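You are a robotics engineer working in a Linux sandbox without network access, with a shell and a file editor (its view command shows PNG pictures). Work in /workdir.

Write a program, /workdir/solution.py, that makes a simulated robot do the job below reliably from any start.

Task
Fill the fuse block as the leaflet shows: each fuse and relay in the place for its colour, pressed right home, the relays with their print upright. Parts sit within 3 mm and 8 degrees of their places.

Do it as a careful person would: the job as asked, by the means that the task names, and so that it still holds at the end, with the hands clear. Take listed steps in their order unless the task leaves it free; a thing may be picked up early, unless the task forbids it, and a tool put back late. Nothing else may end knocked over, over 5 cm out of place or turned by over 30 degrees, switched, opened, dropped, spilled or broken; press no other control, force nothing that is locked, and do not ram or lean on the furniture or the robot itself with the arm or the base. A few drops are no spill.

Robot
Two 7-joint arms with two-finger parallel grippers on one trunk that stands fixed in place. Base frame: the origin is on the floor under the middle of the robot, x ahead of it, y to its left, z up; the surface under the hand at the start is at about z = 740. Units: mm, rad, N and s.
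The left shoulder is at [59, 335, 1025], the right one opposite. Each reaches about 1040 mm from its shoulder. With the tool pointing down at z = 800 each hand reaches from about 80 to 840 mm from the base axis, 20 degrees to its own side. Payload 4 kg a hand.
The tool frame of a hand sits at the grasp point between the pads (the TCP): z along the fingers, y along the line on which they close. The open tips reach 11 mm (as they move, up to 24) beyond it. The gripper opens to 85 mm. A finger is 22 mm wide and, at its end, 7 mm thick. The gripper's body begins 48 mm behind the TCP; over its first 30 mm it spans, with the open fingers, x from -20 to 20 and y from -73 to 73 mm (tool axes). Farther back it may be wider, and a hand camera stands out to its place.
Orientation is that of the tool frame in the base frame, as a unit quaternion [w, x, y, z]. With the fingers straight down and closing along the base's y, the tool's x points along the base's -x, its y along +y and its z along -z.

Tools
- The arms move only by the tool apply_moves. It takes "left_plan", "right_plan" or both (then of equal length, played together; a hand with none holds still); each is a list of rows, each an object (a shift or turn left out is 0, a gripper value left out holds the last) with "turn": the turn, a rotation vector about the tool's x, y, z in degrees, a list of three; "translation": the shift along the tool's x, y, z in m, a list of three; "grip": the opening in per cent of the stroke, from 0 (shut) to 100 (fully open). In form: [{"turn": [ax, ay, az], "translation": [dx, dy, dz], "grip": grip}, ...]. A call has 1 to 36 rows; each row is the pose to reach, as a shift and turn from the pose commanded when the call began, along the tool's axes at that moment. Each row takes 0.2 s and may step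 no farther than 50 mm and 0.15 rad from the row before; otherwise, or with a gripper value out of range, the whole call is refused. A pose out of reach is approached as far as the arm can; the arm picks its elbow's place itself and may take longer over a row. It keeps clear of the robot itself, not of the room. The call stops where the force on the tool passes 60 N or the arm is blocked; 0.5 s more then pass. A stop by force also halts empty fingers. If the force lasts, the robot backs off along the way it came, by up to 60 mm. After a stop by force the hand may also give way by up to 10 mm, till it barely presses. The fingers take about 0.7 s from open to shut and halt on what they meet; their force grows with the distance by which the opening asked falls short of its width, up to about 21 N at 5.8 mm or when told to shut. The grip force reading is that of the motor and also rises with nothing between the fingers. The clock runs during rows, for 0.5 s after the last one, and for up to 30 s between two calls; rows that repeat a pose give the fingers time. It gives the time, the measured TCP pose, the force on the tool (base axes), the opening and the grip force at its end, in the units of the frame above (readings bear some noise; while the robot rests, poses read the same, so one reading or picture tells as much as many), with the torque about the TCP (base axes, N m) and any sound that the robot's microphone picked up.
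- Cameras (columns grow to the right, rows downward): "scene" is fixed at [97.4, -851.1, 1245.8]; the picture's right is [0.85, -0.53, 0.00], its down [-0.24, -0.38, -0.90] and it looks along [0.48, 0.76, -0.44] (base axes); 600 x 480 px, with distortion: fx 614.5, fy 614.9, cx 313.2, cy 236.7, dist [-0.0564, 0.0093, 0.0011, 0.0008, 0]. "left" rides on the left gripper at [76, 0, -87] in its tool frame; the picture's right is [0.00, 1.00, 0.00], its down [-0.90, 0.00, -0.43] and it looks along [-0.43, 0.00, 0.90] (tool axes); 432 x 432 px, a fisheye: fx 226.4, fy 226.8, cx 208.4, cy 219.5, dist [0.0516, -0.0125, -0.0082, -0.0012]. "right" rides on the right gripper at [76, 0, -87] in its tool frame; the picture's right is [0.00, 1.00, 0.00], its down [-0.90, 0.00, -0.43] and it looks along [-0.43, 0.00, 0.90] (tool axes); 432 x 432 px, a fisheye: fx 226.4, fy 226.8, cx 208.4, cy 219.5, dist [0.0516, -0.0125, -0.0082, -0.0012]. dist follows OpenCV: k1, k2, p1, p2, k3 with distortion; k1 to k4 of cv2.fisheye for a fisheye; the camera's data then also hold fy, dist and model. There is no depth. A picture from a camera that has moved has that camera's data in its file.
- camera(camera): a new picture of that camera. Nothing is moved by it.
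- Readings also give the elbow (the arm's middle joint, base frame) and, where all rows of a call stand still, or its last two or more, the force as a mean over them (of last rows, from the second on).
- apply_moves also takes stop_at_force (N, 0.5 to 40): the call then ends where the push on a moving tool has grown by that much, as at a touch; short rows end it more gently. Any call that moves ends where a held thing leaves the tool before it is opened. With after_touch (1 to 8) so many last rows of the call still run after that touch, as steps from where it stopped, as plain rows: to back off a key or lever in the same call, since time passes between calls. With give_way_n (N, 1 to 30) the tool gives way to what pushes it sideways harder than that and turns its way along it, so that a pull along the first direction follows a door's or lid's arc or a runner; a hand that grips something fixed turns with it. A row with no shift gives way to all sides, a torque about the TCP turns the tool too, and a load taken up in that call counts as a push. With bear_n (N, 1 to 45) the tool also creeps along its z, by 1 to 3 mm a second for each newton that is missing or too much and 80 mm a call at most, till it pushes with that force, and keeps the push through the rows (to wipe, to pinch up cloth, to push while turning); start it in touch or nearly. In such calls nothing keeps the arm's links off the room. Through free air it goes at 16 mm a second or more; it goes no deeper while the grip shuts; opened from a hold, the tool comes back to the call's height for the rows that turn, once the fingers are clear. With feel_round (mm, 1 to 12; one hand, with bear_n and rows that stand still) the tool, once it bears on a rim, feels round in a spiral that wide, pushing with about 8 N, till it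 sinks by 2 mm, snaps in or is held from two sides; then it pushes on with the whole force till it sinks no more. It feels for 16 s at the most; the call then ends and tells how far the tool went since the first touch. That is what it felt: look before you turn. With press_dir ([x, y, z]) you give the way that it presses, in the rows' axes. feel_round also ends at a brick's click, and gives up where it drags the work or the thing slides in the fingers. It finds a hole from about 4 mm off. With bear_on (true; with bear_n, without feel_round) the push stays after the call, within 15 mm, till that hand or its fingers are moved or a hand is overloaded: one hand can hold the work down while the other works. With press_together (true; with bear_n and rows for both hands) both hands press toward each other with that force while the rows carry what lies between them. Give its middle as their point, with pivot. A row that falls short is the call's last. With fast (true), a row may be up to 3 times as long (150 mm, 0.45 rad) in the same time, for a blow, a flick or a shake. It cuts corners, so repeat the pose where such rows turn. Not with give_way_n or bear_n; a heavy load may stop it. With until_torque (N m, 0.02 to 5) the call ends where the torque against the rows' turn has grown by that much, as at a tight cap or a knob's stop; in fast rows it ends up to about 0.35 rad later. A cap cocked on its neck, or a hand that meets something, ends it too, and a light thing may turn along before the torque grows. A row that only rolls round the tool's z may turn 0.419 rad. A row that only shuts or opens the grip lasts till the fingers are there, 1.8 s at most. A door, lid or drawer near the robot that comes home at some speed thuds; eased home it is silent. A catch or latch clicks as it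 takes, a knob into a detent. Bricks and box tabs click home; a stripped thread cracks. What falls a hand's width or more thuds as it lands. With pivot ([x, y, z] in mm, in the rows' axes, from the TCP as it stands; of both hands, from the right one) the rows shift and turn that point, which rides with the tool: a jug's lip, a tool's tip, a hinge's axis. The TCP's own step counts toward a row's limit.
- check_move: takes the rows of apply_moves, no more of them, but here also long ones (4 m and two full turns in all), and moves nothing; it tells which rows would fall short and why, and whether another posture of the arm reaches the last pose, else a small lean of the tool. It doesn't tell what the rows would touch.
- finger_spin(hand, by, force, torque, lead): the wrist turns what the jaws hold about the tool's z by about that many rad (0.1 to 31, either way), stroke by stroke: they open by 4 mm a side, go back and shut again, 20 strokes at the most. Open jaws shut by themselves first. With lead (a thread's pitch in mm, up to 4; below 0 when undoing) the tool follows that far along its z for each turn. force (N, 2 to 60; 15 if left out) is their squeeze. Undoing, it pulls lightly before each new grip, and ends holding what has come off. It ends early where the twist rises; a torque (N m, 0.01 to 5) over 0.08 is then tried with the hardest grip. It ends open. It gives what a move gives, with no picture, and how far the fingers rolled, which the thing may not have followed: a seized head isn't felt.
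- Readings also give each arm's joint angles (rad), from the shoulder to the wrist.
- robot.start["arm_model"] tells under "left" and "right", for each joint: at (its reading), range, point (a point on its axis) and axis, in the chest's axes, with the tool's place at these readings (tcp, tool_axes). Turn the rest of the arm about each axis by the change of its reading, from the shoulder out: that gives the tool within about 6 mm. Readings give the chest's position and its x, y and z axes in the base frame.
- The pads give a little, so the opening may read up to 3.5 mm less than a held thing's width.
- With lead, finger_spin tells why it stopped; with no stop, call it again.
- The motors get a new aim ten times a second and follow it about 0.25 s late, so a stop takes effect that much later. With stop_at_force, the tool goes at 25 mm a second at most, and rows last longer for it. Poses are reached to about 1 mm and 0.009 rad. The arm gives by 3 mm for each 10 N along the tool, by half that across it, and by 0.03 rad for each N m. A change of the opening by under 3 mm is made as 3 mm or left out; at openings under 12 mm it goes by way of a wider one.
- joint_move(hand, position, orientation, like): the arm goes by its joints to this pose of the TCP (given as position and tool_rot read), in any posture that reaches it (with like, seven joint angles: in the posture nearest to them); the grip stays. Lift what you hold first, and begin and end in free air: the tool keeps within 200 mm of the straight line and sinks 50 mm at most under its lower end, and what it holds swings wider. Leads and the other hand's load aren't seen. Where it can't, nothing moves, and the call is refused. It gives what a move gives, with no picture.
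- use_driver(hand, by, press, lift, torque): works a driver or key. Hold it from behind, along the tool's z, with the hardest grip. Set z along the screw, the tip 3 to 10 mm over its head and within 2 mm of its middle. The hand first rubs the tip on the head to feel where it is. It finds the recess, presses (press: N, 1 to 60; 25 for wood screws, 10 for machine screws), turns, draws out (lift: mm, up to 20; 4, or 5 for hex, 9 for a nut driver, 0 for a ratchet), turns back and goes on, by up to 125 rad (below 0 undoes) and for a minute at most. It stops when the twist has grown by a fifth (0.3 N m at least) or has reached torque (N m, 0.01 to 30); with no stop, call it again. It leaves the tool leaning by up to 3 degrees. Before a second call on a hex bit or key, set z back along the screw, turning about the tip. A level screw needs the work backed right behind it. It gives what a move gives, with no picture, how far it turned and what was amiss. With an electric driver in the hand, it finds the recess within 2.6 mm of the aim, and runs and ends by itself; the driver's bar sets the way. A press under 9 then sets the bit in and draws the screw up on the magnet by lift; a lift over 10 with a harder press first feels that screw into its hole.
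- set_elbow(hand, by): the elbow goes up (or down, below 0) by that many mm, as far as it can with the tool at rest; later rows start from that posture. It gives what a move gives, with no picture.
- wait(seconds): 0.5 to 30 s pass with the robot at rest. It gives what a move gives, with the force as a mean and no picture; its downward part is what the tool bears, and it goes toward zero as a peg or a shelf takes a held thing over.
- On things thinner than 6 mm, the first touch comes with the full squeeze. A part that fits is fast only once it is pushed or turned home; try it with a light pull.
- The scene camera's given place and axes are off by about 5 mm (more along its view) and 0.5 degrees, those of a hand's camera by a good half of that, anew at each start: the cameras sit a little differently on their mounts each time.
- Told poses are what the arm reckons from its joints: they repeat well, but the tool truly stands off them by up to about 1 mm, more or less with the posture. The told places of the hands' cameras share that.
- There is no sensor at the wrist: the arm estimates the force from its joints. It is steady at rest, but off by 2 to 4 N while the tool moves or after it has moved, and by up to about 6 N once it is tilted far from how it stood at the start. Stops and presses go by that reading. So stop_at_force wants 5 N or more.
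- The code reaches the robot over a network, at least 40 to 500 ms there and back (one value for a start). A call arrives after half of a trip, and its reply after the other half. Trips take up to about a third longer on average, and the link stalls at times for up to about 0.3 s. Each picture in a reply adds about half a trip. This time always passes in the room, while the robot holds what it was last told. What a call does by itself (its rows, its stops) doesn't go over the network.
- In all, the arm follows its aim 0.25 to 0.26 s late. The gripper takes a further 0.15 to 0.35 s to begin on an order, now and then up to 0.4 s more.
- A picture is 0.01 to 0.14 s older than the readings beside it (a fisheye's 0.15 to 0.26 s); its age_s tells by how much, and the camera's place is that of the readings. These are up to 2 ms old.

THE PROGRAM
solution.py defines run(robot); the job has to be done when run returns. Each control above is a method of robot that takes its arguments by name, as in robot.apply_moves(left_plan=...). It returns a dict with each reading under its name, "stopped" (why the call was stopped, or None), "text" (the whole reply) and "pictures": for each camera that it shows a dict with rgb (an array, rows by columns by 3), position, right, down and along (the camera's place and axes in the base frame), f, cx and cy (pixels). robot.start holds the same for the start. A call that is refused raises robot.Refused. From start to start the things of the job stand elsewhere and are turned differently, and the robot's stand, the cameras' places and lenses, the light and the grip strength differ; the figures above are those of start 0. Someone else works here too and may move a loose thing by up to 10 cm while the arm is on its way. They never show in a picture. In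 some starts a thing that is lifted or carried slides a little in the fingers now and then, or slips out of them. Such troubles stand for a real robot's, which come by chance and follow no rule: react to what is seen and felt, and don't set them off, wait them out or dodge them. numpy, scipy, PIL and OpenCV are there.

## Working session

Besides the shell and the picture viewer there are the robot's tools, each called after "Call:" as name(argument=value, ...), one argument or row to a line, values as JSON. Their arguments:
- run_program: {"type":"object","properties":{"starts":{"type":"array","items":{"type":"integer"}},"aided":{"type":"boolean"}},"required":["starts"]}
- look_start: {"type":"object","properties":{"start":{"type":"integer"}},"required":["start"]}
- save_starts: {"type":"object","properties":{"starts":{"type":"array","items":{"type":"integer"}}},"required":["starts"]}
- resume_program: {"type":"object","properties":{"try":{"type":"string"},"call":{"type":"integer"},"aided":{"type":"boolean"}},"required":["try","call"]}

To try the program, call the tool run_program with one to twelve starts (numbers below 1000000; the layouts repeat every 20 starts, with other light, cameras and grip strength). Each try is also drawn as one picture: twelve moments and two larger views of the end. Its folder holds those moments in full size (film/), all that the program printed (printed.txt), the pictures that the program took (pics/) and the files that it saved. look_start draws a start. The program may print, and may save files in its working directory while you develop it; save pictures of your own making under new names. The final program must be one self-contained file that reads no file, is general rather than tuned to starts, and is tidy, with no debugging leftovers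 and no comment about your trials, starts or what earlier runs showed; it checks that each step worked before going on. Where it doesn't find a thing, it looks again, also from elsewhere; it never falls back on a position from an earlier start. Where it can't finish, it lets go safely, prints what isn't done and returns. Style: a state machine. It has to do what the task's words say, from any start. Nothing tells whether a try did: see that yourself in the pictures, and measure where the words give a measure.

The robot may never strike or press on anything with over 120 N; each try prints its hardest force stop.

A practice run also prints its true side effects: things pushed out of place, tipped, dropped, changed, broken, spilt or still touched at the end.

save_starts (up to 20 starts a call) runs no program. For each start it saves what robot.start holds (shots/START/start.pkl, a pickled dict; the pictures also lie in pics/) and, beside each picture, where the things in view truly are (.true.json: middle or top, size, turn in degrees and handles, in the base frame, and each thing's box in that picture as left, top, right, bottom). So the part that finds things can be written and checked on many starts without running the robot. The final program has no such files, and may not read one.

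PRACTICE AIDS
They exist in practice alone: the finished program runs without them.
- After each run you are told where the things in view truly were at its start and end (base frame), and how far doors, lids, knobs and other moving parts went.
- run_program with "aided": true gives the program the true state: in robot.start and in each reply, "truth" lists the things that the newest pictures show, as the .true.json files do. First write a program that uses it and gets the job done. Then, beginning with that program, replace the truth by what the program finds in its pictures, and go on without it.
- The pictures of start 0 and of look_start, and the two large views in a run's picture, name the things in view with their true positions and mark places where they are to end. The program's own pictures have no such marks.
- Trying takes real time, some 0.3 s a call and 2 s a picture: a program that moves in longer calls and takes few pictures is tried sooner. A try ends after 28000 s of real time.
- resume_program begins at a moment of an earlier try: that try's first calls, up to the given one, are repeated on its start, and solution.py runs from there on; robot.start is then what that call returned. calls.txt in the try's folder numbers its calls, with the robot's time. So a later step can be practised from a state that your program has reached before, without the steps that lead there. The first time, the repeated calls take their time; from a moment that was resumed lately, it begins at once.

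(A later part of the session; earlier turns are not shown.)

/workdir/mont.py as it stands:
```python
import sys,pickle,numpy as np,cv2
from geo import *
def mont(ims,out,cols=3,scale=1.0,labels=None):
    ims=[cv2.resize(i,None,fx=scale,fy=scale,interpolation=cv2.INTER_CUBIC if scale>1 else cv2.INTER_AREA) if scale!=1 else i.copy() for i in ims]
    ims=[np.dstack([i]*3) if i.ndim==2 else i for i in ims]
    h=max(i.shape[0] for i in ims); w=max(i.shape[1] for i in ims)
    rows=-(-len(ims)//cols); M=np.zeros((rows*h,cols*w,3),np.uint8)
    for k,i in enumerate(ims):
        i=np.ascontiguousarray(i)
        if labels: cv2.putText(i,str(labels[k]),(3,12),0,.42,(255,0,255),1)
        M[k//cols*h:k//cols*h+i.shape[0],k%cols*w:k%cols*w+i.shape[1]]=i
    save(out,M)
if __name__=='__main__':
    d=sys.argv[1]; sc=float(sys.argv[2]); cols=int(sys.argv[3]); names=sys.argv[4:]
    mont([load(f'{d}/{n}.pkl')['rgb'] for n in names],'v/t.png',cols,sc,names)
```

```bash
cd /workdir && sed -n 1,420p src/p6_job.py
```

```text
# ------------------------------------------------------------------ the job

# Places in the block's frame.
MEETING = np.array([-115.0, 0.0, 28.0])
WORK_AREA = ((-236, 230), (-490, 610))
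TABLE_AREA = ((-238, 290), (-496, 660))
MEETING_SLOPE = 30.0
SEAT_HEIGHT = {"fuse": 10.2, "relay": 12.6}
PIN_LENGTH = 12.5
DRAG_PUSH = 10.0
PUSH = 25.0
FIRM_PUSH = 36.0
# Where the pins are set down beside their slots' reckoned place, at one attempt after another.
AIMS = [(0, 0, 0), (0, 0, 0), (3.5, 0, 0), (-3.5, 0, 0), (0, 3.5, 0), (0, -3.5, 0)]
MOST_SETBACKS = 14
MOST_SURVEYS = 3
MOST_STEPS = 700


class Job:
    """The state machine. Each state is a method that does one step, checks it and returns the next state."""

    def __init__(self, robot):
        readings = dict(robot.start)
        self.arms = {hand: Arm(robot, hand, readings) for hand in HANDS}
        self.block = self.sheet = self.block_views = None
        self.blocks, self.tints = {}, {}
        self.offsets = {hand: np.zeros(3) for hand in HANDS}
        self.todo, self.filled = [], {}
        self.parts, self.stands, self.doubted, self.drags = [], [], [], []
        self.socket = self.part = self.grasp = None
        self.holder = self.held = self.last_place = None
        self.setbacks = self.misses = self.surveys = 0
        self.pressed = False

    def run(self):
        state = self.find_block
        for _ in range(MOST_STEPS):
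            try:
                state = state()
            except Trouble as trouble:
                print(f"{state.__name__}: {trouble}")
                self.setbacks += 1
                state = self.recover
            if not state or self.setbacks > MOST_SETBACKS:
                break
        self.finish()

    # ---- what is known

    @property
    def table(self):
        return self.block.pos[2] - BLOCK_HEIGHT

    def over_block(self, x, y, z, camera_heading=0):
        return self.block * Pose([x, y, z], downward(camera_heading))

    def seat(self, socket, hand=None):
        """Pose of a part that is home in this socket, as that hand reckons it."""
        kind, middle = SOCKETS[socket]
        return self.blocks.get(hand, self.block) * Pose(middle + UP * SEAT_HEIGHT[kind], PINS_DOWN)

    def inserting(self, socket):
        """The hands that reach this socket with ease, or else the nearer one."""
        tool = Pose(self.seat(socket).pos + UP * 45, downward(0))
        stretch = {hand: arm.chain.stretch(tool) for hand, arm in self.arms.items()}
        return [hand for hand in HANDS if stretch[hand] <= max(EASY_STRETCH + 8, min(stretch.values()))]

    def low_solids(self):
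        """The block with what is in it, and the stands."""
        seated = [Part(colour, self.seat(socket)) for socket, colour in self.filled.items()]
        return ([(self.block, box) for box in BLOCK_BOXES] + solids_of(seated)
                + [(pose, model.body) for model, pose in self.stands])

    def fixed_solids(self):
        return self.low_solids() + [(self.sheet, SHEET_BOX)]

    def loose_solids(self, but=None):
        return solids_of(part for part in self.parts if part is not but)

    def best_grasp(self, part):
        """The cheapest way to get this part on its way to the socket in work; None if there is none."""
        fixed, loose = self.fixed_solids(), self.loose_solids(but=part)
        grasps = plan_grasps(part, self.arms, self.inserting(self.socket), fixed + loose, self.table)
        tried = [way for place, way in self.drags if np.linalg.norm(place - part.pose.pos) < 10]
        return (min(grasps, key=lambda grasp: grasp.cost, default=None)
                or plan_drag(part, self.arms, fixed, loose, self.is_handy, tried))

    def is_handy(self, place):
        """Whether this place is well within the work area, and well within an arm's reach."""
        tools = [Pose(place + UP * 20 + 15 * level(way), downward(0)) for way in range(0, 360, 90)]
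        return (box_distance(self.block.local(place)[:2], WORK_AREA) < -35
                and any(all(map(arm.reaches, tools)) for arm in self.arms.values()))

    def meeting_rots(self, taker):
        """The tool's orientations at the meeting place: of the hand that holds the head, and of the other."""
        ahead = self.block.rot[:, 0]
        along = self.block.rot @ about("x", SIDE[taker] * MEETING_SLOPE) @ (0, -SIDE[taker], 0)
        down = SIDE[taker] * np.cross(ahead, along)
        return np.array([ahead, np.cross(along, ahead), along]).T, np.array([along, np.cross(down, along), down]).T

    def tick_off(self):
        """Count the socket in work as filled and return the next state."""
        self.todo.remove((self.socket, self.part.colour))
        self.filled[self.socket] = self.part.colour
        self.setbacks = self.misses = self.surveys = 0
        self.pressed = False
        return self.choose

    # ---- looking

    def view_from(self, arm, pose, opening=STROKE):
        arm.go(arm.chain.within_reach(pose), opening)
        return arm.look()

    def sight(self, view):
        return Sight(view, self.tints[view.hand], self.block)

    def sights_of_held(self, *views):
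        """Sights of the held part, leaving out what the holder's nearer finger hides from the other camera."""
        arm = self.holder
        if arm.opening < 4:
            raise Trouble("the part has slipped out of the fingers")
        for view in views:
            if view.hand != arm.hand:
                nearer = np.sign(arm.pose.local(view.camera.pos)[1])
                view.cover(arm.pose, [box for box in finger_boxes(arm.opening) if nearer * sum(box[1]) > 0])
        return [self.sight(view) for view in views]

    def look_over(self, hand, x_range, y_range):
        """Sights that cover a part of the table, given in the block's frame. They vary with each new attempt."""
        def spread(low, high):
            return np.linspace(low, high, math.ceil(abs(high - low) / 140) + 1)

        arm, sights = self.working(hand), []
        height = 100 - 15 * ((self.surveys + self.setbacks // 2) % 2)
        for index, y in enumerate(spread(*np.add(y_range, (60, -60))[::SIDE[hand]])):
            beside_leaflet = abs(y - self.block.local(self.sheet.pos)[1]) > 320
            xs = spread(*np.clip(np.add(x_range, (35, -170)), -200, 120 if beside_leaflet else 60))
            sights += [self.sight(self.view_from(arm, self.over_block(x, y, height))) for x in xs[::(-1) ** index]]
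        return sights

    def take_stock(self, sights, ranges, with_stands):
        """Replace what is known of a part of the table by what these sights show."""
        area = plane_grid(self.block * Pose([0, 0, -BLOCK_HEIGHT]), *ranges, 2.0)
        if with_stands:
            self.stands = find_stands(sights, area)
        wanted = box_distance(self.sheet.local(area), SHEET_BOX) > 0
        for socket in self.filled:
            wanted &= box_distance(self.seat(socket).local(area) * (1, 1, 0), PARTS[SOCKETS[socket][0]].body) > 4
        counts = collections.Counter(colour for _, colour in self.todo)
        found = [part for part in find_parts(sights, area, wanted, counts, self.table, self.doubted)
                 if box_distance(self.block.local(part.pose.pos), BLOCK_BOXES[0]) > part.size.min() / 2 - 5
                 and all(np.linalg.norm(part.pose.pos - self.seat(socket).pos) > 8 for socket in self.filled)]
        elsewhere = [part for part in self.parts if box_distance(self.block.local(part.pose.pos)[:2], ranges) > -10]
        self.parts = best_parts(found + elsewhere, counts)

    # ---- handling

    def park(self, hand):
        arm = self.arms[hand]
        spot = self.over_block(-130, 410 * SIDE[hand], 110)
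        if self.block.local(arm.aim.pos)[1] * SIDE[hand] < 380 or arm.headroom(arm.aim) < 30:
            arm.go(arm.chain.within_reach(Pose(spot.pos, arm.aim.rot) if arm.aim.rot[2, 2] < -0.85 else spot))

    def working(self, hand):
        """This hand's arm, once the other one is out of its way."""
        self.park(OTHER[hand])
        return self.arms[hand]

    def take(self, arm, pose):
        """Shut the fingers on the part, which is at this pose, and check that they hold it. Return its pose in the tool."""
        held = arm.pose.inverse() * pose
        across = int(np.argmax(np.abs(held.rot[1])))
        if abs(arm.grip(0) - self.part.size[across]) > 3.5:
            self.doubted.append(pose.pos)
            raise Trouble(f"the fingers shut to {arm.opening} mm on the {self.part}")
        square = turned_onto(held.rot[:, across], [0, np.sign(held.rot[1, across]), 0])
        return Pose(held.pos * (1, 0, 1), square @ held.rot)

    def hold(self, arm, held):
        """Note that this arm holds the part, at this pose in its tool's frame."""
        self.holder, self.held = arm, held
        arm.load = list(held(self.part.model.outline))

    def carry(self, tool):
        """Bring the hand that holds the part to this pose."""
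        self.working(self.holder.hand).carry(tool, Ground(self.low_solids() + self.loose_solids(), self.table))

    def let_go(self):
        arm, self.holder = self.holder, None
        arm.load = []
        arm.grip(arm.opening + 9)

    def push_home(self):
        """Press on the part in the socket in work with the shut fingers; tell whether it is felt right home."""
        arm = self.working(self.inserting(self.socket)[0])
        top = self.seat(self.socket, arm.hand).pos + UP * self.part.size[2] / 2
        tool = Pose(top + UP * tip_reach(0), self.block.rot @ downward(0))
        self.last_place = top
        arm.go(tool.shifted(UP * 25), opening=0)
        felt = arm.feel_down(tool.shifted(-UP * 4))
        if felt and felt < tool.pos[2] + 8:
            arm.bear(FIRM_PUSH)
        proud = arm.pose.pos[2] - tool.pos[2]
        arm.rise(60)
        note("pressed", proud)
        return abs(proud) < 3

    # ---- states

    def find_block(self):
        """Find the block in the pictures, then feel the height of its top."""
        arm = self.arms["right"]
        block = find_block([each.look() for each in self.arms.values()], NOMINAL_TABLE)
        for x, y in ((430, -100), (430, 40), (430, -300), (320, -100)):
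            if block:
                break
            block = find_block([self.view_from(arm, Pose([x, y, NOMINAL_TABLE + 220], downward(0)))], NOMINAL_TABLE)
        if not block:
            raise Trouble("the block wasn't found")
        self.block = block
        for each in self.arms.values():
            each.front, each.middle = block.pos[0] + 45, block.pos[1]
        views = [self.view_from(self.working("right"), self.over_block(-60, -30, 140 - 20 * (self.setbacks % 3)))]
        rough = find_block(views, NOMINAL_TABLE)
        block = rough and fit_block(views, rough, range(len(SOCKETS)), reach=6)
        if not block:
            raise Trouble("the block's sockets weren't found")
        self.block = block
        arm.go(self.over_block(0, -83, 50), opening=0)
        felt = arm.feel_down(self.over_block(0, -83, 5))
        if not felt:
            raise Trouble("the block's top wasn't felt")
        self.block = block.at_height(felt - tip_reach(0))
        for each in self.arms.values():
            each.table = self.table
        arm.rise(40)
        return self.calibrate

    def calibrate(self):
        """Measure a hand camera's mounting, and the block's place as that arm reckons it."""
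        hand = "left" if self.sheet else "right"
        arm, side = self.working(hand), SIDE[hand]
        poses = [(-60, 60 * side, 70, 0), (-60, -10 * side, 130, 0),
                 (0, 100 * side, 140, -90 * side), (0, 130 * side, 80, -90 * side), (-10, 30 * side, 75, -90 * side)]
        views = [self.view_from(arm, self.over_block(*pose).shifted([-12 * (self.setbacks % 3), 0, 0])) for pose in poses]
        block = self.block
        for reach in (12, 3):
            fitted = fit_block(views, block, range(len(SOCKETS)), arm.mount_error, reach)
            if not fitted:
                raise Trouble(f"the {hand} camera shows too few sockets")
            block, arm.mount_error = fitted
            for view in views:
                view.correct(arm.mount_error)
        self.block = self.blocks[hand] = block
        self.tints[hand] = table_tint(views, block)
        self.block_views = views
        return self.survey if self.sheet else self.read_leaflet

    def read_leaflet(self):
        """Read which colour goes into which socket, and in what order."""
        arm, views = self.arms["right"], list(self.block_views)
        sheet = find_leaflet(views, self.block)
        middle = self.block.local(sheet.pos)[1] if sheet else 0.0
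        for x, ys in ((90, (60, -70, -200)), (70, (-260, -130, 0, 130))):
            tilted = about("y", -35) @ downward(90)
            views += [self.view_from(arm, self.block * Pose([x, middle + y, 150], tilted)) for y in ys]
            sheet = find_leaflet(views[2:], self.block)
            todo = sheet and read_leaflet(views[5:], sheet)
            if todo:
                self.sheet, self.todo = sheet, todo
                print("to fill:", ", ".join(f"{socket} {colour}" for socket, colour in todo))
                return self.calibrate
        raise Trouble("the leaflet couldn't be read")

    def survey(self):
        """Look over the whole table for the stands and the loose parts."""
        x_range, (low, high) = ranges = TABLE_AREA if self.surveys > 1 else WORK_AREA
        sights = self.look_over("left", x_range, (30, high - 60)) + self.look_over("right", x_range, (low, 20))
        self.take_stock(sights, ranges, with_stands=True)
        return self.choose

    def search(self):
        """Look around the place where the part in work was last seen or held."""
        middle = self.block.local(self.last_place)
        ranges = [np.clip(middle[axis] + np.array([-140, 140]), *TABLE_AREA[axis]) for axis in (0, 1)]
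        hand = min(HANDS, key=lambda hand: self.arms[hand].chain.stretch(Pose(self.last_place, downward(0))))
        self.take_stock(self.look_over(hand, *ranges), ranges, with_stands=False)
        return self.choose

    def choose(self):
        """Take the leaflet's next step: its socket that is harder to reach, and the handiest part for that."""
        if not self.todo:
            return self.check_all
        colour = self.todo[0][1]
        sockets = [socket for socket, wanted in self.todo if wanted == colour]
        parts = [part for part in self.parts if part.colour == colour]
        for socket, part in itertools.product(sockets, parts):
            in_slots = part.pins[2] < -0.9 and np.linalg.norm(part.pose.pos - self.seat(socket).pos - 2 * UP) < 6
            if in_slots and not self.pressed:
                self.socket, self.part = socket, part
                self.parts.remove(part)
                return self.press
        self.socket = min(sockets, key=lambda socket: len(self.inserting(socket)))
        options = [(grasp, part) for part in parts if (grasp := self.best_grasp(part))]
        if options:
            self.grasp, self.part = min(options, key=lambda option: option[0].cost + (option[1].score < SURE_SCORE))
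            return self.approach
        print(f"no {colour} {kind_of(colour)} is known that can be taken")
        if self.surveys:
            self.doubted = []
        self.surveys += 1
        return self.survey if self.surveys <= MOST_SURVEYS else None

    def approach(self):
        """Look at the part from close by, to see that it is still there and exactly how it lies."""
        grasp = self.grasp
        self.last_place = self.part.pose.pos
        arm = self.working(grasp.hand)
        above = grasp.tool.shifted(UP * 50)
        first = viewpoint_beside(above, grasp.opening, arm, self.fixed_solids() + self.loose_solids(but=self.part))
        sights = [self.sight(self.view_from(arm, first, grasp.opening))]
        arm.move(above)
        sights.append(self.sight(arm.look()))
        part = confirm_part(self.part, sights, self.table)
        if not part:
            self.doubted.append(self.last_place)
            raise Trouble(f"the {self.part} isn't where it was")
        self.parts[self.parts.index(self.part)] = part
        self.part, self.grasp = part, self.best_grasp(part)
        if not self.grasp:
            raise Trouble(f"there is no room to take the {part}")
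        if self.grasp.hand != grasp.hand or np.linalg.norm(self.grasp.tool.pos - grasp.tool.pos) > 25:
            return self.approach
        start = self.grasp.tool.shifted(-40 * self.grasp.tool.rot[:, 2])
        (arm.move if turn_between(arm.aim, start) < 20 else arm.go)(start, opening=self.grasp.opening)
        return self.drag if self.grasp.use == "drag" else self.pick

    def pick(self):
        """Go down over the part, grip it and lift it."""
        grasp, arm = self.grasp, self.arms[self.grasp.hand]
        arm.touch(grasp.tool)
        if np.linalg.norm(arm.pose.pos - grasp.tool.pos) > 2.5:
            raise Trouble("the fingers didn't get down beside the part")
        self.hold(arm, self.take(arm, self.part.pose))
        self.parts.remove(self.part)
        arm.draw_back(25)
        if grasp.use == "insert":
            return self.show if self.part.kind == "relay" else self.insert
        return self.hand_over if grasp.use == "pass" else self.lay_down

    def drag(self):
        """Slide the part out of a tight place under the shut fingers."""
        drag, arm = self.grasp, self.arms[self.grasp.hand]
        felt = arm.feel_down(drag.tool.shifted(-UP * 6))
        if not felt:
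            self.doubted.append(self.part.pose.pos)
            raise Trouble(f"the {self.part} wasn't felt")
        if felt > drag.tool.pos[2] + 7:
            raise Trouble("the fingers met something on their way down")
        shift = drag.toward.pos - drag.tool.pos
        self.drags.append((self.part.pose.pos, heading(shift)))
        arm.bear(DRAG_PUSH, arm.aim.shifted(shift))
        arm.rise(55)
        self.part.pose = self.part.pose.shifted(shift)
        return self.choose

    def lay_down(self):
        """Lay the part on a free place in front of the block, where both hands reach it.

        A part that would be left on its edge or on its head is tilted, so that it comes to lie flat.
        """
        arm = self.holder
        pins_down = self.held.rot[2, 2]
        upright = pins_down > -0.8 if self.part.kind == "relay" else abs(self.held.rot[2, 1]) > 0.8
        rot = downward(180 * (self.held.rot[0, 2] < -0.8))
        if not upright:
            rot = rot @ (about("x", 35) if self.part.kind == "fuse" else about("y", 58))
        lowest = (np.vstack([self.held(self.part.model.outline), hand_points(round(arm.opening) + 9)]) @ rot[2]).min()
        spots = plane_grid(self.block * Pose([0, 0, -BLOCK_HEIGHT]), (-160, -100), (-160, 160), 10.0).reshape(-1, 3)
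        rooms = clearance(spots[:, None] + UP * 4, self.fixed_solids() + self.loose_solids())
        stretch = np.array([max(each.chain.stretch(Pose(spot + UP * 60, downward(0))) for each in self.arms.values())
                            for spot in spots])
        distance = np.linalg.norm(spots - self.block(MEETING), axis=1)
        spot = spots[np.argmax(rooms - 0.5 * (stretch - 660).clip(0) - 0.05 * distance)]
        tool = Pose(spot - (rot @ self.held.pos) * (1, 1, 0) - UP * lowest, rot)
        self.carry(tool.shifted(UP * 30))
        arm.touch(tool.shifted(UP * 0.5), 6)
        self.part.pose, self.last_place = arm.pose * self.held, spot
        self.let_go()
        arm.draw_back(50)
        if not upright or abs(pins_down) > 0.3:
            return self.search
        self.parts.append(self.part)
        return self.choose

    def hand_over(self):
        """The other hand takes the part by its head."""
        giver, taker = self.holder, self.arms[OTHER[self.holder.hand]]
        taker_rot, giver_rot = self.meeting_rots(taker.hand)
        self.last_place = meeting = self.block(MEETING)
        width = self.part.size[1]
        self.carry(Pose(meeting - giver_rot @ self.held.pos, giver_rot))
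        taker.go(Pose(meeting - 220 * taker_rot[:, 2], taker_rot))
        taker.move(Pose(meeting - 75 * taker_rot[:, 2], taker_rot), opening=width + 14)
        self.hold(giver, fit_held(self.part, giver.pose, self.held, self.sights_of_held(taker.look(), giver.look())))
        pose = giver.pose * self.held
        if pose.rot[:, 2] @ taker_rot[:, 2] < math.cos(math.radians(18)):
            return self.lay_down
        rot = turned_onto(taker_rot[:, 2], pose.rot[:, 2]) @ taker_rot
        tool = Pose(pose.pos + rot[:, 2] * (HEAD_DEPTH - tip_reach(width)), rot)
        for aside in (0, 2.5, -2.5):
            goal = tool.shifted(aside * rot[:, 0])
            taker.move(goal.shifted(-26 * rot[:, 2]))
            if not taker.touch(goal, 7) or np.linalg.norm(taker.pose.pos - goal.pos) < 2:
                break
        else:
```

```bash
cd /workdir && sed -n 420,540p src/p6_job.py && cat src/p5_plan.py && cat src/p2_block.py
```

```text
        else:
            raise Trouble("the hands didn't meet")
        held = self.take(taker, pose)
        self.let_go()
        self.hold(taker, held)
        giver.draw_back(35)
        return self.inspect

    def show(self):
        """Hold the part out under the other hand's camera."""
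        holder, viewer = self.holder, self.arms[OTHER[self.holder.hand]]
        holder_rot, viewer_rot = self.meeting_rots(holder.hand)
        self.last_place = meeting = self.block(MEETING)
        self.carry(Pose(meeting - holder_rot @ self.held.pos, holder_rot))
        viewer.go(Pose(meeting - 60 * viewer_rot[:, 2] + (0, 130 * SIDE[viewer.hand], 20), viewer_rot))
        viewer.move(Pose(meeting - 60 * viewer_rot[:, 2], viewer_rot), opening=45)
        return self.inspect

    def inspect(self):
        """See how the part sits in the fingers that hold its head, and which way round a relay is."""
        holder, viewer = self.holder, self.arms[OTHER[self.holder.hand]]
        first = viewer.look()
        viewer.move(viewer.aim * Pose([40, 0, 25]))
        sights = self.sights_of_held(first, viewer.look())
        held = fit_held(self.part, holder.pose, self.held, sights)
        if self.part.kind == "relay":
            roll = find_roll(self.part, holder.pose * held, sights, 0.06 * (self.misses % 3))
            held = held * Pose(rot=about("z", roll))
        self.hold(holder, held)
        return self.insert if held.rot[2, 2] > math.cos(math.radians(20)) else self.lay_down

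    def insert(self):
        """Feel the pins into their slots and push. The part is let go only once it has gone in."""
        arm = self.holder
        if self.part.kind == "fuse" and self.held.rot[0, 0] < 0:
            self.hold(arm, self.held * Pose(rot=about("z", 180)))
        seat = self.seat(self.socket, arm.hand)
        home = seat.shifted(self.offsets[arm.hand]) * self.held.inverse()
        start = home.shifted(UP * (PIN_LENGTH + 4) + AIMS[self.misses % len(AIMS)])
        self.last_place, self.pressed = seat.pos, False
        self.carry(start.shifted(UP * 6))
        arm.move(start)
        snapped = "snap" in arm.bear(PUSH, feel_round=4).get("heard", "")
        if snapped:
            self.offsets[arm.hand] += 0.5 * (arm.pose.pos - home.pos) * (1, 1, 0)
        elif arm.pose.pos[2] > home.pos[2] + 7:
            print(f"the {self.part} didn't go into its socket")
            self.misses += 1
            self.setbacks += 1
            arm.rise(45)
            return self.show if self.misses % 3 else self.lay_down
        self.let_go()
        arm.rise(55)
        return self.verify if snapped else self.press

    def verify(self):
        """See that the part that has snapped home stands in its socket; in doubt, feel for it."""
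        arm = min(self.arms.values(), key=lambda arm: np.linalg.norm(arm.pose.pos - self.last_place))
        self.part.pose = self.seat(self.socket, arm.hand)
        seated = is_seated(self.part, self.sight(arm.look()), self.blocks[arm.hand], self.socket)
        return self.tick_off() if seated else self.press

    def press(self):
        """Press the part right home."""
        self.pressed = True
        if not self.push_home():
            raise Trouble(f"the {self.part} isn't home")
        return self.tick_off()

    def check_all(self):
        """Look over the filled block once more, and feel for each part that isn't plainly seen in its socket."""
        sights = [self.sight(self.view_from(self.working(hand), self.over_block(-70, y, 75)))
                  for hand, y in (("left", 87), ("left", 10), ("right", -83))]
        for socket, colour in list(self.filled.items()):
            sight = min(sights, key=lambda sight: np.linalg.norm(sight.view.camera.pos - self.seat(socket).pos))
            self.socket, self.part = socket, Part(colour, self.seat(socket, sight.view.hand))
            if not is_seated(self.part, sight, self.blocks[sight.view.hand], socket) and not self.push_home():
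                self.todo.append((socket, self.filled.pop(socket)))
                raise Trouble(f"the {self.part} is no longer home")
        return None

    def recover(self):
        """Free the hands, put down what is held, and look again."""
        if self.holder and self.holder.grip(0) < 4:
            self.last_place = self.holder.pose.at_height(self.table).pos
            self.let_go()
        for arm in sorted(self.arms.values(), key=lambda arm: arm is self.holder):
            if arm.headroom(arm.pose) < 10:
                if arm is not self.holder and arm.squeeze > 10:
                    arm.grip(arm.opening + 9)
                arm.aim = arm.pose
                arm.draw_back(55)
        if len(self.blocks) < 2:
            return self.find_block
        if self.holder:
            return self.lay_down
        if not self.todo:
            return self.check_all
        return self.survey if self.setbacks % 4 == 0 or self.last_place is None else self.search

    def finish(self):
        """Put down what is still held, take the hands clear and tell what isn't done."""
        steps = [self.lay_down] if self.holder else []
        steps += [functools.partial(self.park, hand) for hand in HANDS if self.block]
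        for step in steps:
            try:
                step()
            except Trouble as trouble:
                print(f"finish: {trouble}")
        if not self.sheet:
            print("not done: the block and its leaflet weren't made out, so nothing is filled")
        elif self.todo:
            print("not done:", ", ".join(f"the {colour} {kind_of(colour)} of socket {socket}" for socket, colour in self.todo))
        else:
            print("done: every socket is filled")


def run(robot):
    Job(robot).run()


# ------------------------------------------------------------------ grasps

SHEET_BOX = ((0, 310), (-214, 214), (-60, 4))
# What a grasp leads to, and what that costs: a part held by its head goes into its socket, one held by its sides is
# passed to the other hand, and any other is shifted to a free place first.
USES = {"insert": 0.0, "pass": 1.0, "shift": 6.0, "drag": 12.0}
HEAD_DEPTH = 4.2
LONGEST_DRAG = 96.0


class Grasp(NamedTuple):
    cost: float
    use: str
    hand: str
    tool: Pose
    opening: float
    toward: Pose | None = None


def clearance(points, solids):
    """Least distance of each set of points from the solids, each given as a pose and a box."""
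    least = np.full(points.shape[:-2], 50.0)
    low, high = points.reshape(-1, *points.shape[-2:]).min(0), points.reshape(-1, *points.shape[-2:]).max(0)
    for pose, box in solids:
        near = box_distance(pose.local((low + high) / 2), box) < 50 + np.linalg.norm(high - low, axis=1) / 2
        if near.any():
            least = np.minimum(least, box_distance(pose.local(points[..., near, :]), box).min(-1))
    return least


def solids_of(parts):
    return [(part.pose, box) for part in parts for box in (part.model.body, part.model.pin_box)]


def ways_to_hold(part):
    """The tool's orientations for taking a part from above, with the part's axes that it closes and comes along."""
    along = int(np.argmax(np.abs(part.pose.rot[2])))
    down = -part.pose.rot[:, along] * np.sign(part.pose.rot[2, along])
    closing = {0: [1], 1: [0], 2: [1] if part.kind == "fuse" else [0, 1]}[along]
    for across, sign in itertools.product(closing, (1, -1)):
        ahead = np.cross(sign * part.pose.rot[:, across], down)
        aligned = np.array([ahead, np.cross(down, ahead), down]).T
        yield downward(heading(ahead)) if -down[2] > math.cos(math.radians(8)) else aligned, across, along


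def fit_fingers(part, rot, across, along, solids, table):
    """Cost, pose and opening of the best grasp with this orientation that has room; None if none has."""
    width, half_height = part.size[across], part.size[along] / 2
    deepest = min(HEAD_DEPTH, half_height - 1.2)
    toward_pins = round(part.pins @ rot[:, 0])
    best = None
    for gap in (12, 7):
        options = np.array([(ahead, aside, depth) for ahead in np.arange(-6, 7, 3.0) * (0.5 + 0.5 * abs(toward_pins)) + 3 * toward_pins
                            for aside in (0, gap / 2 - 3, 3 - gap / 2) for depth in deepest - np.array([0, 1.5, 3])
                            if depth + half_height > 5])
        places = part.pose.pos + (options - (0, 0, tip_reach(width))) @ rot.T
        room = clearance(places[:, None] + hand_points(width + gap) @ rot.T, solids)
        lowest = places[:, 2] + (hand_points(width) @ rot.T)[:, 2].min() - table
        costs = (0.35 * (5 - room).clip(0) + 0.1 * (12 - gap) + 0.5 * (deepest - options[:, 2])
                 + 0.08 * np.abs(options[:, 0] - 6 * toward_pins) + 0.1 * np.abs(options[:, 1]))
        costs[(room < 1.2) | (lowest < 0.8)] = math.inf
        if costs.min() < (best[0] if best else math.inf):
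            best = (float(costs.min()), Pose(places[costs.argmin()], rot), width + gap)
    return best


def plan_grasps(part, arms, inserting, solids, table):
    """The grasps of a part that have room and are in reach; inserting names the hands that reach its socket."""
    for rot, across, along in ways_to_hold(part):
        fitted = fit_fingers(part, rot, across, along, solids, table)
        for hand, arm in arms.items() if fitted else ():
            cost, tool, opening = fitted
            stretch = arm.chain.stretch(tool.shifted(UP * 45))
            use = "shift"
            if part.pins @ rot[:, 2] > 0.9 and hand in inserting:
                use = "insert"
            elif part.pins @ rot[:, 0] > 0.9 and OTHER[hand] in inserting and (across == 0 or part.kind == "relay"):
                use = "pass"
            if arm.reaches(tool):
                awkward = stretch / 2000 + 0.05 * max(0, stretch - EASY_STRETCH) + abs(heading(rot[:, 0])) / 900
                yield Grasp(USES[use] + cost + awkward, use, hand, tool, opening)


def viewpoint_beside(above, opening, arm, solids):
    """A pose for a second view of a part, from which the hand comes freely to the pose above the part."""
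    points = above(hand_points(opening))
    for turn in (180, 135, -135, 90, -90):
        shift = UP * 8 + 55 * level(heading(above.rot[:, 0]) + turn)
        rooms = clearance(points + np.linspace(0, 1, 6)[:, None, None] * shift, solids)
        if rooms.min() > min(10, rooms[0] - 1) and arm.chain.spans(above.shifted(shift)):
            return above.shifted(shift)
    return above.shifted(UP * 40)


def fingers_on_top(part, arms, solids):
    """An arm and its tool's pose with the shut fingers on top of a part; it leans where it can't stand upright."""
    top = part.pose.pos + UP * (part.size @ np.abs(part.pose.rot[2]) / 2)
    leans = [np.zeros(3)] + [0.35 * level(way) for way in range(0, 360, 45)]
    options, costs = [], []
    for lean, turn in itertools.product(leans, range(0, 360, 90)):
        rot = from_rotvec(lean) @ downward(heading(part.pins) + turn)
        points = hand_points(0) @ rot.T
        contact = points[points[:, 2] < points[:, 2].min() + 1].mean(0)
        for off in [np.zeros(3)] + [4 * level(way) for way in range(0, 360, 90)]:
            tool = Pose(top + off - contact, rot)
            arm = min(arms.values(), key=lambda arm: (not arm.reaches(tool), arm.chain.stretch(tool)))
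            options.append((arm, tool))
            costs.append(100 * (not arm.reaches(tool)) + 3 * lean.any() + 0.8 * off.any() + abs(heading(rot[:, 0])) / 400)
    rooms = clearance(np.array([tool(hand_points(0)) for _, tool in options]), solids)
    return options[np.argmin(costs - np.minimum(rooms, 5) + 10 * (rooms < 1))]


def has_room(part, solids):
    """Whether the part could be taken with room to spare, and with its pins toward the camera if it lies."""
    return any(clearance(Pose(part.pose.pos - rot[:, 2] * tip_reach(30), rot)(hand_points(part.size[across] + 12)), solids) > 6
               for rot, across, _ in ways_to_hold(part) if part.pins @ rot[:, 0] > -0.5)


def plan_drag(part, arms, fixed, loose, is_handy, tried):
    """How to slide a part under the shut fingers to a place where it can be grasped; None if there is no way.

    It may brush past fixed things, and at a cost push other loose parts along or go a way that was tried in vain.
    """
    shape = part.pose(np.vstack([surface_points(box, 4.0) for box in (part.model.body, part.model.pin_box)]))
    arm, tool = fingers_on_top(part, arms, fixed + loose)
    guide = heading(min(fixed, key=lambda solid: clearance(shape, [solid]))[0].rot[:, 0])
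    drags = []
    for way in (level(guide + turn) for turn in range(0, 360, 30)):
        shifts = np.arange(0, 177, 8)[:, None] * way
        brush, push = (np.minimum(clearance(shape + shifts[:, None], some), 0) for some in (fixed, loose))
        blocked = (brush < brush[0] - 1.5) | (clearance(tool(hand_points(0)) + shifts[:, None], fixed) < 0.5)
        for index in range(2, int(np.argmax([*blocked, True]))):
            moved, end = Part(part.colour, part.pose.shifted(shifts[index])), tool.shifted(shifts[index])
            if not arm.reaches(end):
                break
            if brush[index] == 0 and is_handy(moved.pose.pos) and has_room(moved, fixed + loose):
                cost = (USES["drag"] + index / 10 - brush[:index].min() + 3 * (push[:index].min() < push[0] - 1)
                        + 4 * sum(abs(wrap(heading(way) - other)) < 40 for other in tried))
                drags.append(Grasp(cost, "drag", arm.hand, tool, 0.0, tool.shifted(way * min(8 * index, LONGEST_DRAG))))
                break
    return min(drags, key=lambda drag: drag.cost, default=None)


# ------------------------------------------------------------------ the block

# The block's frame lies in its top face, midway between the rows, with x toward the far row.
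BLOCK_HEIGHT = 34.0
BLOCK_BOXES = [((-64, 56), (-140, 140), (-34, 0)), ((-70, 62), (-144, 144), (-34, -29)),
               ((-16, 8), (-167, 167), (-34, -30)), ((-9, 1), (-162, 162), (-34, -26)),
               ((56, 98), (81, 102), (-34, -7))]
SOCKETS = [(kind, np.array([x, y, 0.0])) for x in (-29, 29)
           for kind, columns in (("fuse", (118, 87, 56, 25, -6)), ("relay", (-56, -110))) for y in columns]
SLOTS = {"fuse": [(-8.1, 0, 9.4, 2.2), (8.1, 0, 9.4, 2.2)],
         "relay": [(0, -8.4, 7.6, 2.2), (0, 8.4, 7.6, 2.2), (-8.4, 0, 7.6, 2.2), (8.4, 0, 2.2, 7.6)]}
SOCKET_SIZE = {"fuse": (33.0, 13.6), "relay": (32.0, 32.0)}


def draw_block(points):
    """Brightness of the empty block's top at these points of its frame."""
    x, y = points[..., 0], points[..., 1]
    image = np.full(x.shape, 55, np.float32)

    def paint(at_x, at_y, size_x, size_y, value):
        image[(np.abs(x - at_x) < size_x / 2) & (np.abs(y - at_y) < size_y / 2)] = value

    for kind, (at_x, at_y, _) in SOCKETS:
        size = np.array(SOCKET_SIZE[kind])
        paint(at_x, at_y, *size, 150)
        paint(at_x, at_y, *(size - 1), 90)
        paint(at_x - 25, at_y, 7, 27, 130)
        for dx, dy, size_x, size_y in SLOTS[kind]:
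            paint(at_x + dx, at_y + dy, size_x + 1.2, size_y + 1.2, 130)
            paint(at_x + dx, at_y + dy, size_x, size_y, 15)
    return image


def block_template(pose, x_range, y_range, step, blur):
    fine = 5
    pad = step * (fine - 1) / fine / 2
    image = draw_block(plane_grid(pose, np.add(x_range, (-pad, pad)), np.add(y_range, (-pad, pad)), step / fine))
    image = cv2.resize(image, None, fx=1 / fine, fy=1 / fine, interpolation=cv2.INTER_AREA)
    return cv2.GaussianBlur(image, (0, 0), blur)


SOCKET_TEMPLATES = {kind: block_template(Pose(middle), *np.outer(np.ceil(np.array(SOCKET_SIZE[kind]) / 2) + 2, (-1, 1)), 0.5, 0.3)
                    for kind, middle in SOCKETS[4:6]}


def grey(image):
    return np.asarray(image, np.float32).mean(-1)


def peak(scores):
    """Place (row, column) of the highest score, to a fraction of a cell, and that score."""
    row, column = np.unravel_index(np.argmax(scores), scores.shape)
    if not (0 < row < scores.shape[0] - 1 and 0 < column < scores.shape[1] - 1):
        return np.array([row, column], float), -1.0
    shift = [(a - c) / (2 * (a - 2 * b + c) - 1e-9)
             for a, b, c in (scores[row - 1:row + 2, column], scores[row, column - 1:column + 2])]
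    return np.array([row, column]) + shift, float(scores[row, column])


def find_block(views, table):
    """Rough pose of the block, from the pattern of its sockets; None if it isn't seen."""
    step, best, best_score = 2.0, None, 0.3

    def detail(image):
        image = np.log(image + 20)
        return np.clip(image - cv2.GaussianBlur(image, (0, 0), 5), -0.25, 0.25)

    points = plane_grid(Pose([0, 0, table + BLOCK_HEIGHT]), (150, 950), (-600, 600), step)
    maps = []
    for view in views:
        image, seen = view.sample(points)
        maps.append(detail(grey(image)) * cv2.erode(seen.astype(np.uint8), np.ones((5, 5))))
        maps[-1][::2, ::2] += 0.02
    upright = detail(block_template(Pose(), (-170, 170), (-170, 170), step, 0.8))
    middle = upright.shape[0] // 2
    for yaw in range(-30, 31, 3):
        extent = np.abs(corners(((-58, 58), (-134, 134), (0,))) @ about("z", yaw).T).max(0)[:2] // step
        rows, columns = (slice(middle - int(half), middle + int(half) + 1) for half in extent)
        turned = cv2.warpAffine(upright, cv2.getRotationMatrix2D((middle, middle), yaw, 1), upright.shape)
        template = turned[rows, columns]
        for image in maps:
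            place, score = peak(cv2.matchTemplate(image, template, cv2.TM_CCOEFF_NORMED))
            if score > best_score:
                best, best_score = Pose(points[0, 0] + [*(place + extent) * step, 0], about("z", yaw)), score
    return best


def sight_sockets(view, block, empty, reach):
    """The pixels at which this view shows the middles of the empty sockets, by socket number."""
    step, found = 0.5, {}
    for number in empty:
        kind, middle = SOCKETS[number]
        half_x, half_y = np.ceil(np.array(SOCKET_SIZE[kind]) / 2) + 2
        spot = block * Pose(middle)
        distance = np.linalg.norm(spot.pos - view.camera.pos)
        if view.camera.pos[2] - spot.pos[2] < 0.55 * distance:
            continue
        image, seen = view.sample(plane_grid(spot, (-half_x - reach, half_x + reach),
                                             (-half_y - reach, half_y + reach), step))
        border = int(reach / step)
        if not seen[border:-border, border:-border].all():
            continue
        blur = 0.9 * distance / view.focal[0] / step
        template = cv2.GaussianBlur(SOCKET_TEMPLATES[kind], (0, 0), blur)
        place, score = peak(cv2.matchTemplate(grey(image), template, cv2.TM_CCOEFF_NORMED))
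        if score > 0.7:
            found[number] = view.project(spot([*(place * step - reach), 0]))
    return found


def fit_block(views, block, empty, mount_error=None, reach=4.0):
    """The block's place and turn on its level, from its empty sockets; None if too few are seen.

    With mount_error, the camera's mounting error is fitted too, and returned along with the pose.
    """
    sights = [(view, sight_sockets(view, block, empty, reach)) for view in views]
    sights = [(view, np.array([SOCKETS[n][1] for n in found]), np.array(list(found.values())))
              for view, found in sights if found]
    if sum(len(pixels) for _, _, pixels in sights) < (2 if mount_error is None else 20):
        return None

    def placed(values):
        return block.nudged([values[0], values[1], 0, 0, 0, values[2]])

    def misses(values):
        pose, own = placed(values), values[3:]
        terms = [(view.project(pose(points), view.told.nudged(own) if len(own) else None) - pixels).ravel()
                 for view, points, pixels in sights]
        return np.concatenate(terms + [own * np.repeat([0.1, 1.0], len(own) // 2)])

    start = np.zeros(3) if mount_error is None else np.r_[np.zeros(3), mount_error]
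    fit = least_squares(misses, start, loss="soft_l1", f_scale=0.5, diff_step=None, x_scale=1.0)
    return placed(fit.x) if mount_error is None else (placed(fit.x), fit.x[3:])
```

```bash
cd /workdir && cat rec.py dev.py tr.sh build.sh; ls runs | tail -20
```

```text
# ---- development recorder
import pickle, time, traceback, copy
np.set_printoptions(precision=1, suppress=True, linewidth=200)
def _strip(r):
    r = dict(r)
    if 'pictures' in r:
        r['pictures'] = {c: {k: v for k, v in p.items() if k != 'rgb'} for c, p in r['pictures'].items()}
    if 'went since' not in r.get('text', ''): r.pop('text', None)
    return r
NOTES = []
LIMIT = 420
RESUME = None
RELAYS_FIRST = 0
def note(*a):
    NOTES.append(' '.join(str(x) for x in a))
def _plain(x):
    if isinstance(x, Pose): return ('Pose', x.pos, x.rot)
    if isinstance(x, Part): return ('Part', x.colour, _plain(x.pose), x.score)
    if isinstance(x, Model): return ('Stand', STANDS.index(x))
    if isinstance(x, Arm): return ('Arm', x.hand)
    if isinstance(x, Grasp): return ('Grasp', *[_plain(v) for v in x])
    if isinstance(x, View): return None
    if isinstance(x, (list, tuple)): return ['L' if isinstance(x, list) else 'T'] + [_plain(v) for v in x]
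    if isinstance(x, dict): return {k: _plain(v) for k, v in x.items()}
    return x
class Rec:
    def __init__(s, robot):
        s.r = robot; s.Refused = robot.Refused; s.start = robot.start; s.log = [('start', {}, _strip(robot.start))]; s.t = 0; s.n = 0; s.time = 0; s.states = []
    def __getattr__(s, name):
        def call(**kw):
            t = time.time(); s.n += 1
            try:
                r = getattr(s.r, name)(**kw)
            except s.Refused as e:
                s.log.append((name, kw, {'refused': str(e)})); note(f'   [{s.n}] REFUSED', name, e); raise
            s.t += time.time() - t; s.time = r.get('time', s.time)
            s.log.append((name, kw, _strip(r)))
            if name != 'camera':
                h = kw.get('hand') or ('left' if 'left_plan' in kw else 'right')
                odd = [f'{k}={v}' for k, v in r.items() if not k.startswith(('left', 'right', 'chest', 'stop', 'time', 'text', 'truth', 'pictures'))]
                note(f'   [{s.n}]', name[:5], h[0], len(kw.get(h + '_plan', [])), *[k for k in kw if k in ('bear_n', 'stop_at_force')], 't', r['time'], 'p', r[h + '_position'], 'F', r[h + '_contact_force'], 'op', r[h + '_opening'],
                     'q', [round(x, 2) for x in r[h + '_joint angles']], (r['stopped'] or '')[:130], *odd)
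            else:
                note(f'   [{s.n}] camera', kw['camera'])
            return r
        return call
_STATES = 'find_block calibrate read_leaflet survey search choose approach pick drag lay_down hand_over show inspect insert press verify check_all recover finish'.split()
def _wrap(name):
    f = getattr(Job, name)
    @functools.wraps(f)
    def g(self):
        snap = {k: _plain(v) for k, v in vars(self).items() if k not in ('readings', 'arms', 'robot')}
        snap['arms'] = {h: (a.mount_error, _plain(a.aim), a.table, a.front, a.middle) for h, a in self.arms.items()}
        if REC.time > LIMIT and name != 'finish': raise RuntimeError('dev time limit')
        REC.states.append((name, REC.n, snap))
        what = ''
        if self.part: what = f'{self.part.colour} s{self.socket} at {self.part.pose.pos} pins {np.round(self.part.pins*10)} sc {self.part.score:.2f}'
        if name in ('approach', 'pick', 'drag'): what += f' {self.grasp.use} {self.grasp.hand} cost {self.grasp.cost:.1f} op {self.grasp.opening} h {heading(self.grasp.tool.rot[:,0]):.0f}'
        if self.holder: what += f' held {self.held.pos} {np.round(self.held.rot[:,2]*57)}'
        note(f'{name} t{REC.time} n{REC.n}', what if name not in ('choose',) else '')
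        try:
            return f(self)
        except Trouble as e:
            note('TROUBLE', e); raise
    setattr(Job, name, g)
for _n in _STATES:
    if hasattr(Job, _n): _wrap(_n)
_run = run
def _unplain(x, arms):
    if isinstance(x, tuple) and x and isinstance(x[0], str):
        if x[0] == 'Pose': return Pose(x[1], x[2])
        if x[0] == 'Part': return Part(x[1], _unplain(x[2], arms), x[3])
        if x[0] == 'Stand': return STANDS[x[1]]
        if x[0] == 'Arm': return arms[x[1]]
        if x[0] == 'Grasp': return Grasp(*[_unplain(v, arms) for v in x[1:]])
    if isinstance(x, list) and x and isinstance(x[0], str) and x[0] in 'LT':
        y = [_unplain(v, arms) for v in x[1:]]; return y if x[0] == 'L' else tuple(y)
    if isinstance(x, dict): return {k: _unplain(v, arms) for k, v in x.items()}
    return x
def resumed(rec):
    folder, n = RESUME
    log = pickle.load(open(f'/workdir/runs/{folder}/log.pkl', 'rb')); states = pickle.load(open(f'/workdir/runs/{folder}/states.pkl', 'rb'))
    R = dict(log[0][2])
    for name, kw, r in log[1:n + 1]:
        if name != 'camera': R.update(r)
    rec.start = R; rec.log = log[:n + 1]; rec.n = n; rec.time = R['time']; rec.states = [x for x in states if x[1] < n]
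    name, _, snap = [x for x in states if x[1] == n][0]
    j = Job(rec)
    for k, v in snap.items():
        if k != 'arms' and hasattr(j, k): setattr(j, k, _unplain(v, j.arms))
    for h, (m, aim, t, fr, mid) in snap['arms'].items():
        a = j.arms[h]; a.mount_error, a.aim, a.table, a.front, a.middle = m, _unplain(aim, None), t, fr, mid
    for p in j.parts:
        if j.part and p.colour == j.part.colour and np.allclose(p.pose.pos, j.part.pose.pos): j.part = p
    return j, name
if RELAYS_FIRST:
    _read = read_leaflet
    def read_leaflet(*a):
        todo = _read(*a)
        return todo and todo[-4:] + todo[:-4]
def run(robot):
    global REC
    REC = rec = Rec(robot); t = time.time(); c = time.process_time()
    try:
        if RESUME:
            job, name = resumed(rec)
            if 'experiment' in globals(): experiment(job)
            else:
                job.find_block = getattr(job, name); job.run()
        else:
            _run(rec)
    except Exception as e:
        if 'dev time' not in str(e): print(traceback.format_exc()[-900:]); note(traceback.format_exc())
    finally:
        pickle.dump(rec.log, open('log.pkl', 'wb')); pickle.dump(rec.states, open('states.pkl', 'wb')); open('notes.txt', 'w').write('\n'.join(NOTES))
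        pickle.dump(RESUME, open('resume.pkl', 'wb'))
        print('calls', rec.n, 'sim', rec.time, 'real', round(time.time() - t), 'cpu', round(time.process_time() - c))
import pickle,glob,sys,time,os
import numpy as np, cv2
np.set_printoptions(precision=2,suppress=True,linewidth=200)
def note(*a): pass
exec(''.join(open(f).read() for f in sorted(glob.glob('/workdir/src/p*.py'))))
from mont import mont
from geo import save
from truth import things
def start(s):
    d=pickle.load(open(f'/workdir/shots/{s}/start.pkl','rb'))
    arms={h:Arm(None,h,d) for h in HANDS}
    return d,arms,{h:View(d['pictures'][h],arms[h]) for h in HANDS}
from PIL import Image
def runlog(folder):
    log=pickle.load(open(f'{folder}/log.pkl','rb'))
    files=sorted(f for f in glob.glob(f'{folder}/pics/*.png') if not os.path.basename(f).startswith('000_'))
    files.sort(key=lambda f:int(os.path.basename(f).split('_')[0]))
    k=0
    for c in log[0][2]['pictures']:
        log[0][2]['pictures'][c]['rgb']=np.array(Image.open(f'{folder}/pics/000_{c}.png').convert('RGB'))
    for name,kw,r in log[1:]:
        if name=='camera':
            r['pictures'][kw['camera']]['rgb']=np.array(Image.open(files[k]).convert('RGB')); k+=1
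    return log
def runviews(folder):
    log=runlog(folder); R=dict(log[0][2]); arms={h:Arm(None,h,R) for h in HANDS}; V=[]
    for n,(name,kw,r) in enumerate(log):
        if name=='camera' and kw['camera']!='scene':
            v=View(r['pictures'][kw['camera']],arms[kw['camera']]); v.truth=r.get('truth'); v.call=n; V.append(v)
        else: R.update(r)
    return V
def folder(s): return f'/workdir/runs/{"010" if s<10 else "011"}_start{s}'
def survey(s):
    V=runviews(folder(s)); c=pickle.load(open('/workdir/calib.pkl','rb'))[s]
    for v in V: v.correct(c[v.hand][2])
    return V,{h:Pose(c[h][0],c[h][1]) for h in HANDS}
def gam(im,g=.7): return (255*(np.clip(im,0,255)/255.)**g).astype('uint8')
COL=dict(table=(210,180,140),wood=(139,69,19),yellow=(220,190,0),green=(0,150,0),orange=(255,120,0),red=(255,0,0),blue=(0,0,255),grey=(0,0,0),white=(0,200,200))
def scatter(D,xr,yr,tick,size=520):
    im=np.full((size,size,3),255,'uint8')
    fx=lambda x:int((x-xr[0])/(xr[1]-xr[0])*size); fy=lambda y:int(size-(y-yr[0])/(yr[1]-yr[0])*size)
    for t in np.arange(-40,40)*tick:
        cv2.line(im,(fx(t),0),(fx(t),size),(220,)*3); cv2.line(im,(0,fy(t)),(size,fy(t)),(220,)*3)
        cv2.putText(im,f'{t:.1f}',(fx(t),size-3),0,.35,(0,0,0)); cv2.putText(im,f'{t:.1f}',(0,fy(t)),0,.35,(0,0,0))
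    for k,(x,y) in D.items():
        for a,b in zip(x,y): cv2.circle(im,(fx(a),fy(b)),1,COL.get(k,(255,0,255)),-1)
    return im
def unplain(x,arms=None):
    if isinstance(x,tuple) and x and isinstance(x[0],str):
        if x[0]=='Pose': return Pose(x[1],x[2])
        if x[0]=='Part': return Part(x[1],unplain(x[2]),x[3])
        if x[0]=='Stand': return STANDS[x[1]]
        if x[0]=='Arm': return arms[x[1]] if arms else x[1]
        if x[0]=='Grasp': return Grasp(*[unplain(v) for v in x[1:]])
    if isinstance(x,list) and x and isinstance(x[0],str) and x[0] in 'LT':
        y=[unplain(v,arms) for v in x[1:]]; return y if x[0]=='L' else tuple(y)
    if isinstance(x,dict): return {k:unplain(v,arms) for k,v in x.items()}
    return x
class Run:
    """a recorded try: views by call number, job state at any call"""
    def __init__(s,f):
        s.f=f if '/' in f else '/workdir/runs/'+f
        s.log=pickle.load(open(s.f+'/log.pkl','rb')); s.states=pickle.load(open(s.f+'/states.pkl','rb'))
        files=[x for x in glob.glob(f'{s.f}/pics/*.png') if not os.path.basename(x).startswith('000_')]
        files.sort(key=lambda x:int(os.path.basename(x).split('_')[0]))
        s.files=dict(zip([n for n,l in enumerate(s.log) if l[0]=='camera'],files))
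    def readings(s,n):
        R=dict(s.log[0][2])
        for name,kw,r in s.log[1:n+1]:
            if name!='camera': R.update(r)
        return R
    def state(s,n): return [x for x in s.states if x[1]<n][-1]
    def job(s,n):
        class Rb: pass
        r=Rb(); r.start=s.readings(n); j=Job(r); snap=s.state(n)[2]
        for k,v in snap.items():
            if k!='arms': setattr(j,k,unplain(v,j.arms))
        for h,(m,aim,t,fr,*mid) in snap['arms'].items(): a=j.arms[h]; a.mount_error,a.table,a.front,a.middle=m,t,fr,(mid or [0])[0]
        if j.part is not None:
            for i,p in enumerate(j.parts):
                if p.colour==j.part.colour and np.allclose(p.pose.pos,j.part.pose.pos): j.part=p
        return j
    def view(s,n,j=None):
        j=j or s.job(n); name,kw,r=s.log[n]; c=kw['camera']
        p=dict(r['pictures'][c],rgb=np.array(Image.open(s.files[n]).convert('RGB')))
        a=Arm(None,c,s.readings(n)); a.mount_error=j.arms[c].mount_error
        v=View(p,a); v.truth=r.get('truth'); v.call=n; return v
def zoom(v,point,r=45,k=4,parts=(),mask=False):
    c=np.round(v.project(point)).astype(int); rgb=v.rgb.copy()
    if mask: rgb[...,2][v.clear==0]=np.minimum(rgb[...,2][v.clear==0].astype(int)+60,255)
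    im=cv2.resize(gam(cv2.getRectSubPix(rgb,(2*r+1,2*r+1),tuple(map(float,c))),.6),None,fx=k,fy=k,interpolation=cv2.INTER_CUBIC)
    for (model,pose),col in zip(parts,((255,0,255),(0,255,255),(0,255,0))):
        vis=~model.hidden(model.points,pose.local(v.camera.pos)[None])[0]
        for p in v.project(pose(model.points[vis])): cv2.circle(im,tuple(np.round(((p-(c-r)+.5)*k-.5)).astype(int)),1,col,-1)
    return im
#!/bin/bash
# tr.sh folder pattern before after
grep -n -B${3:-8} -A${4:-3} -E "$2" /workdir/runs/$1/notes.txt | sed 's/the commanded pose is now the measured one//; s/apply //; s/stopped in row/row/; s/the force on the tool changed by as much as was asked/TOUCH/; s/the commanded pose now lie.*//' | cut -c1-${5:-230}
#!/bin/bash
# usage: [RF=1] [RESUME="'012_start9',129"] [EXP=x2.py] build.sh [sim time limit]   (dev build with recorder);  build.sh final
cd /workdir
if [ "$1" = final ]; then cat src/p*.py > solution.py; else cat src/p*.py rec.py $EXP | sed "s/^LIMIT = .*/LIMIT = ${1:-4000}/; s/^RESUME = .*/RESUME = ${RESUME:-None}/; s/^RELAYS_FIRST = .*/RELAYS_FIRST = ${RF:-0}/" > solution.py; fi
python3 -m py_compile solution.py && wc -l solution.py; python3 -m pyflakes solution.py 2>/dev/null | head
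016_start17
016_start2
016_start3
016_start4
016_start6
016_start7
016_start8
016_start9
017_start21
017_start22
017_start23
017_start27
017_start35
017_start37
017_start38
017_start39
018_start24
018_start25
018_start29
018_start34
```

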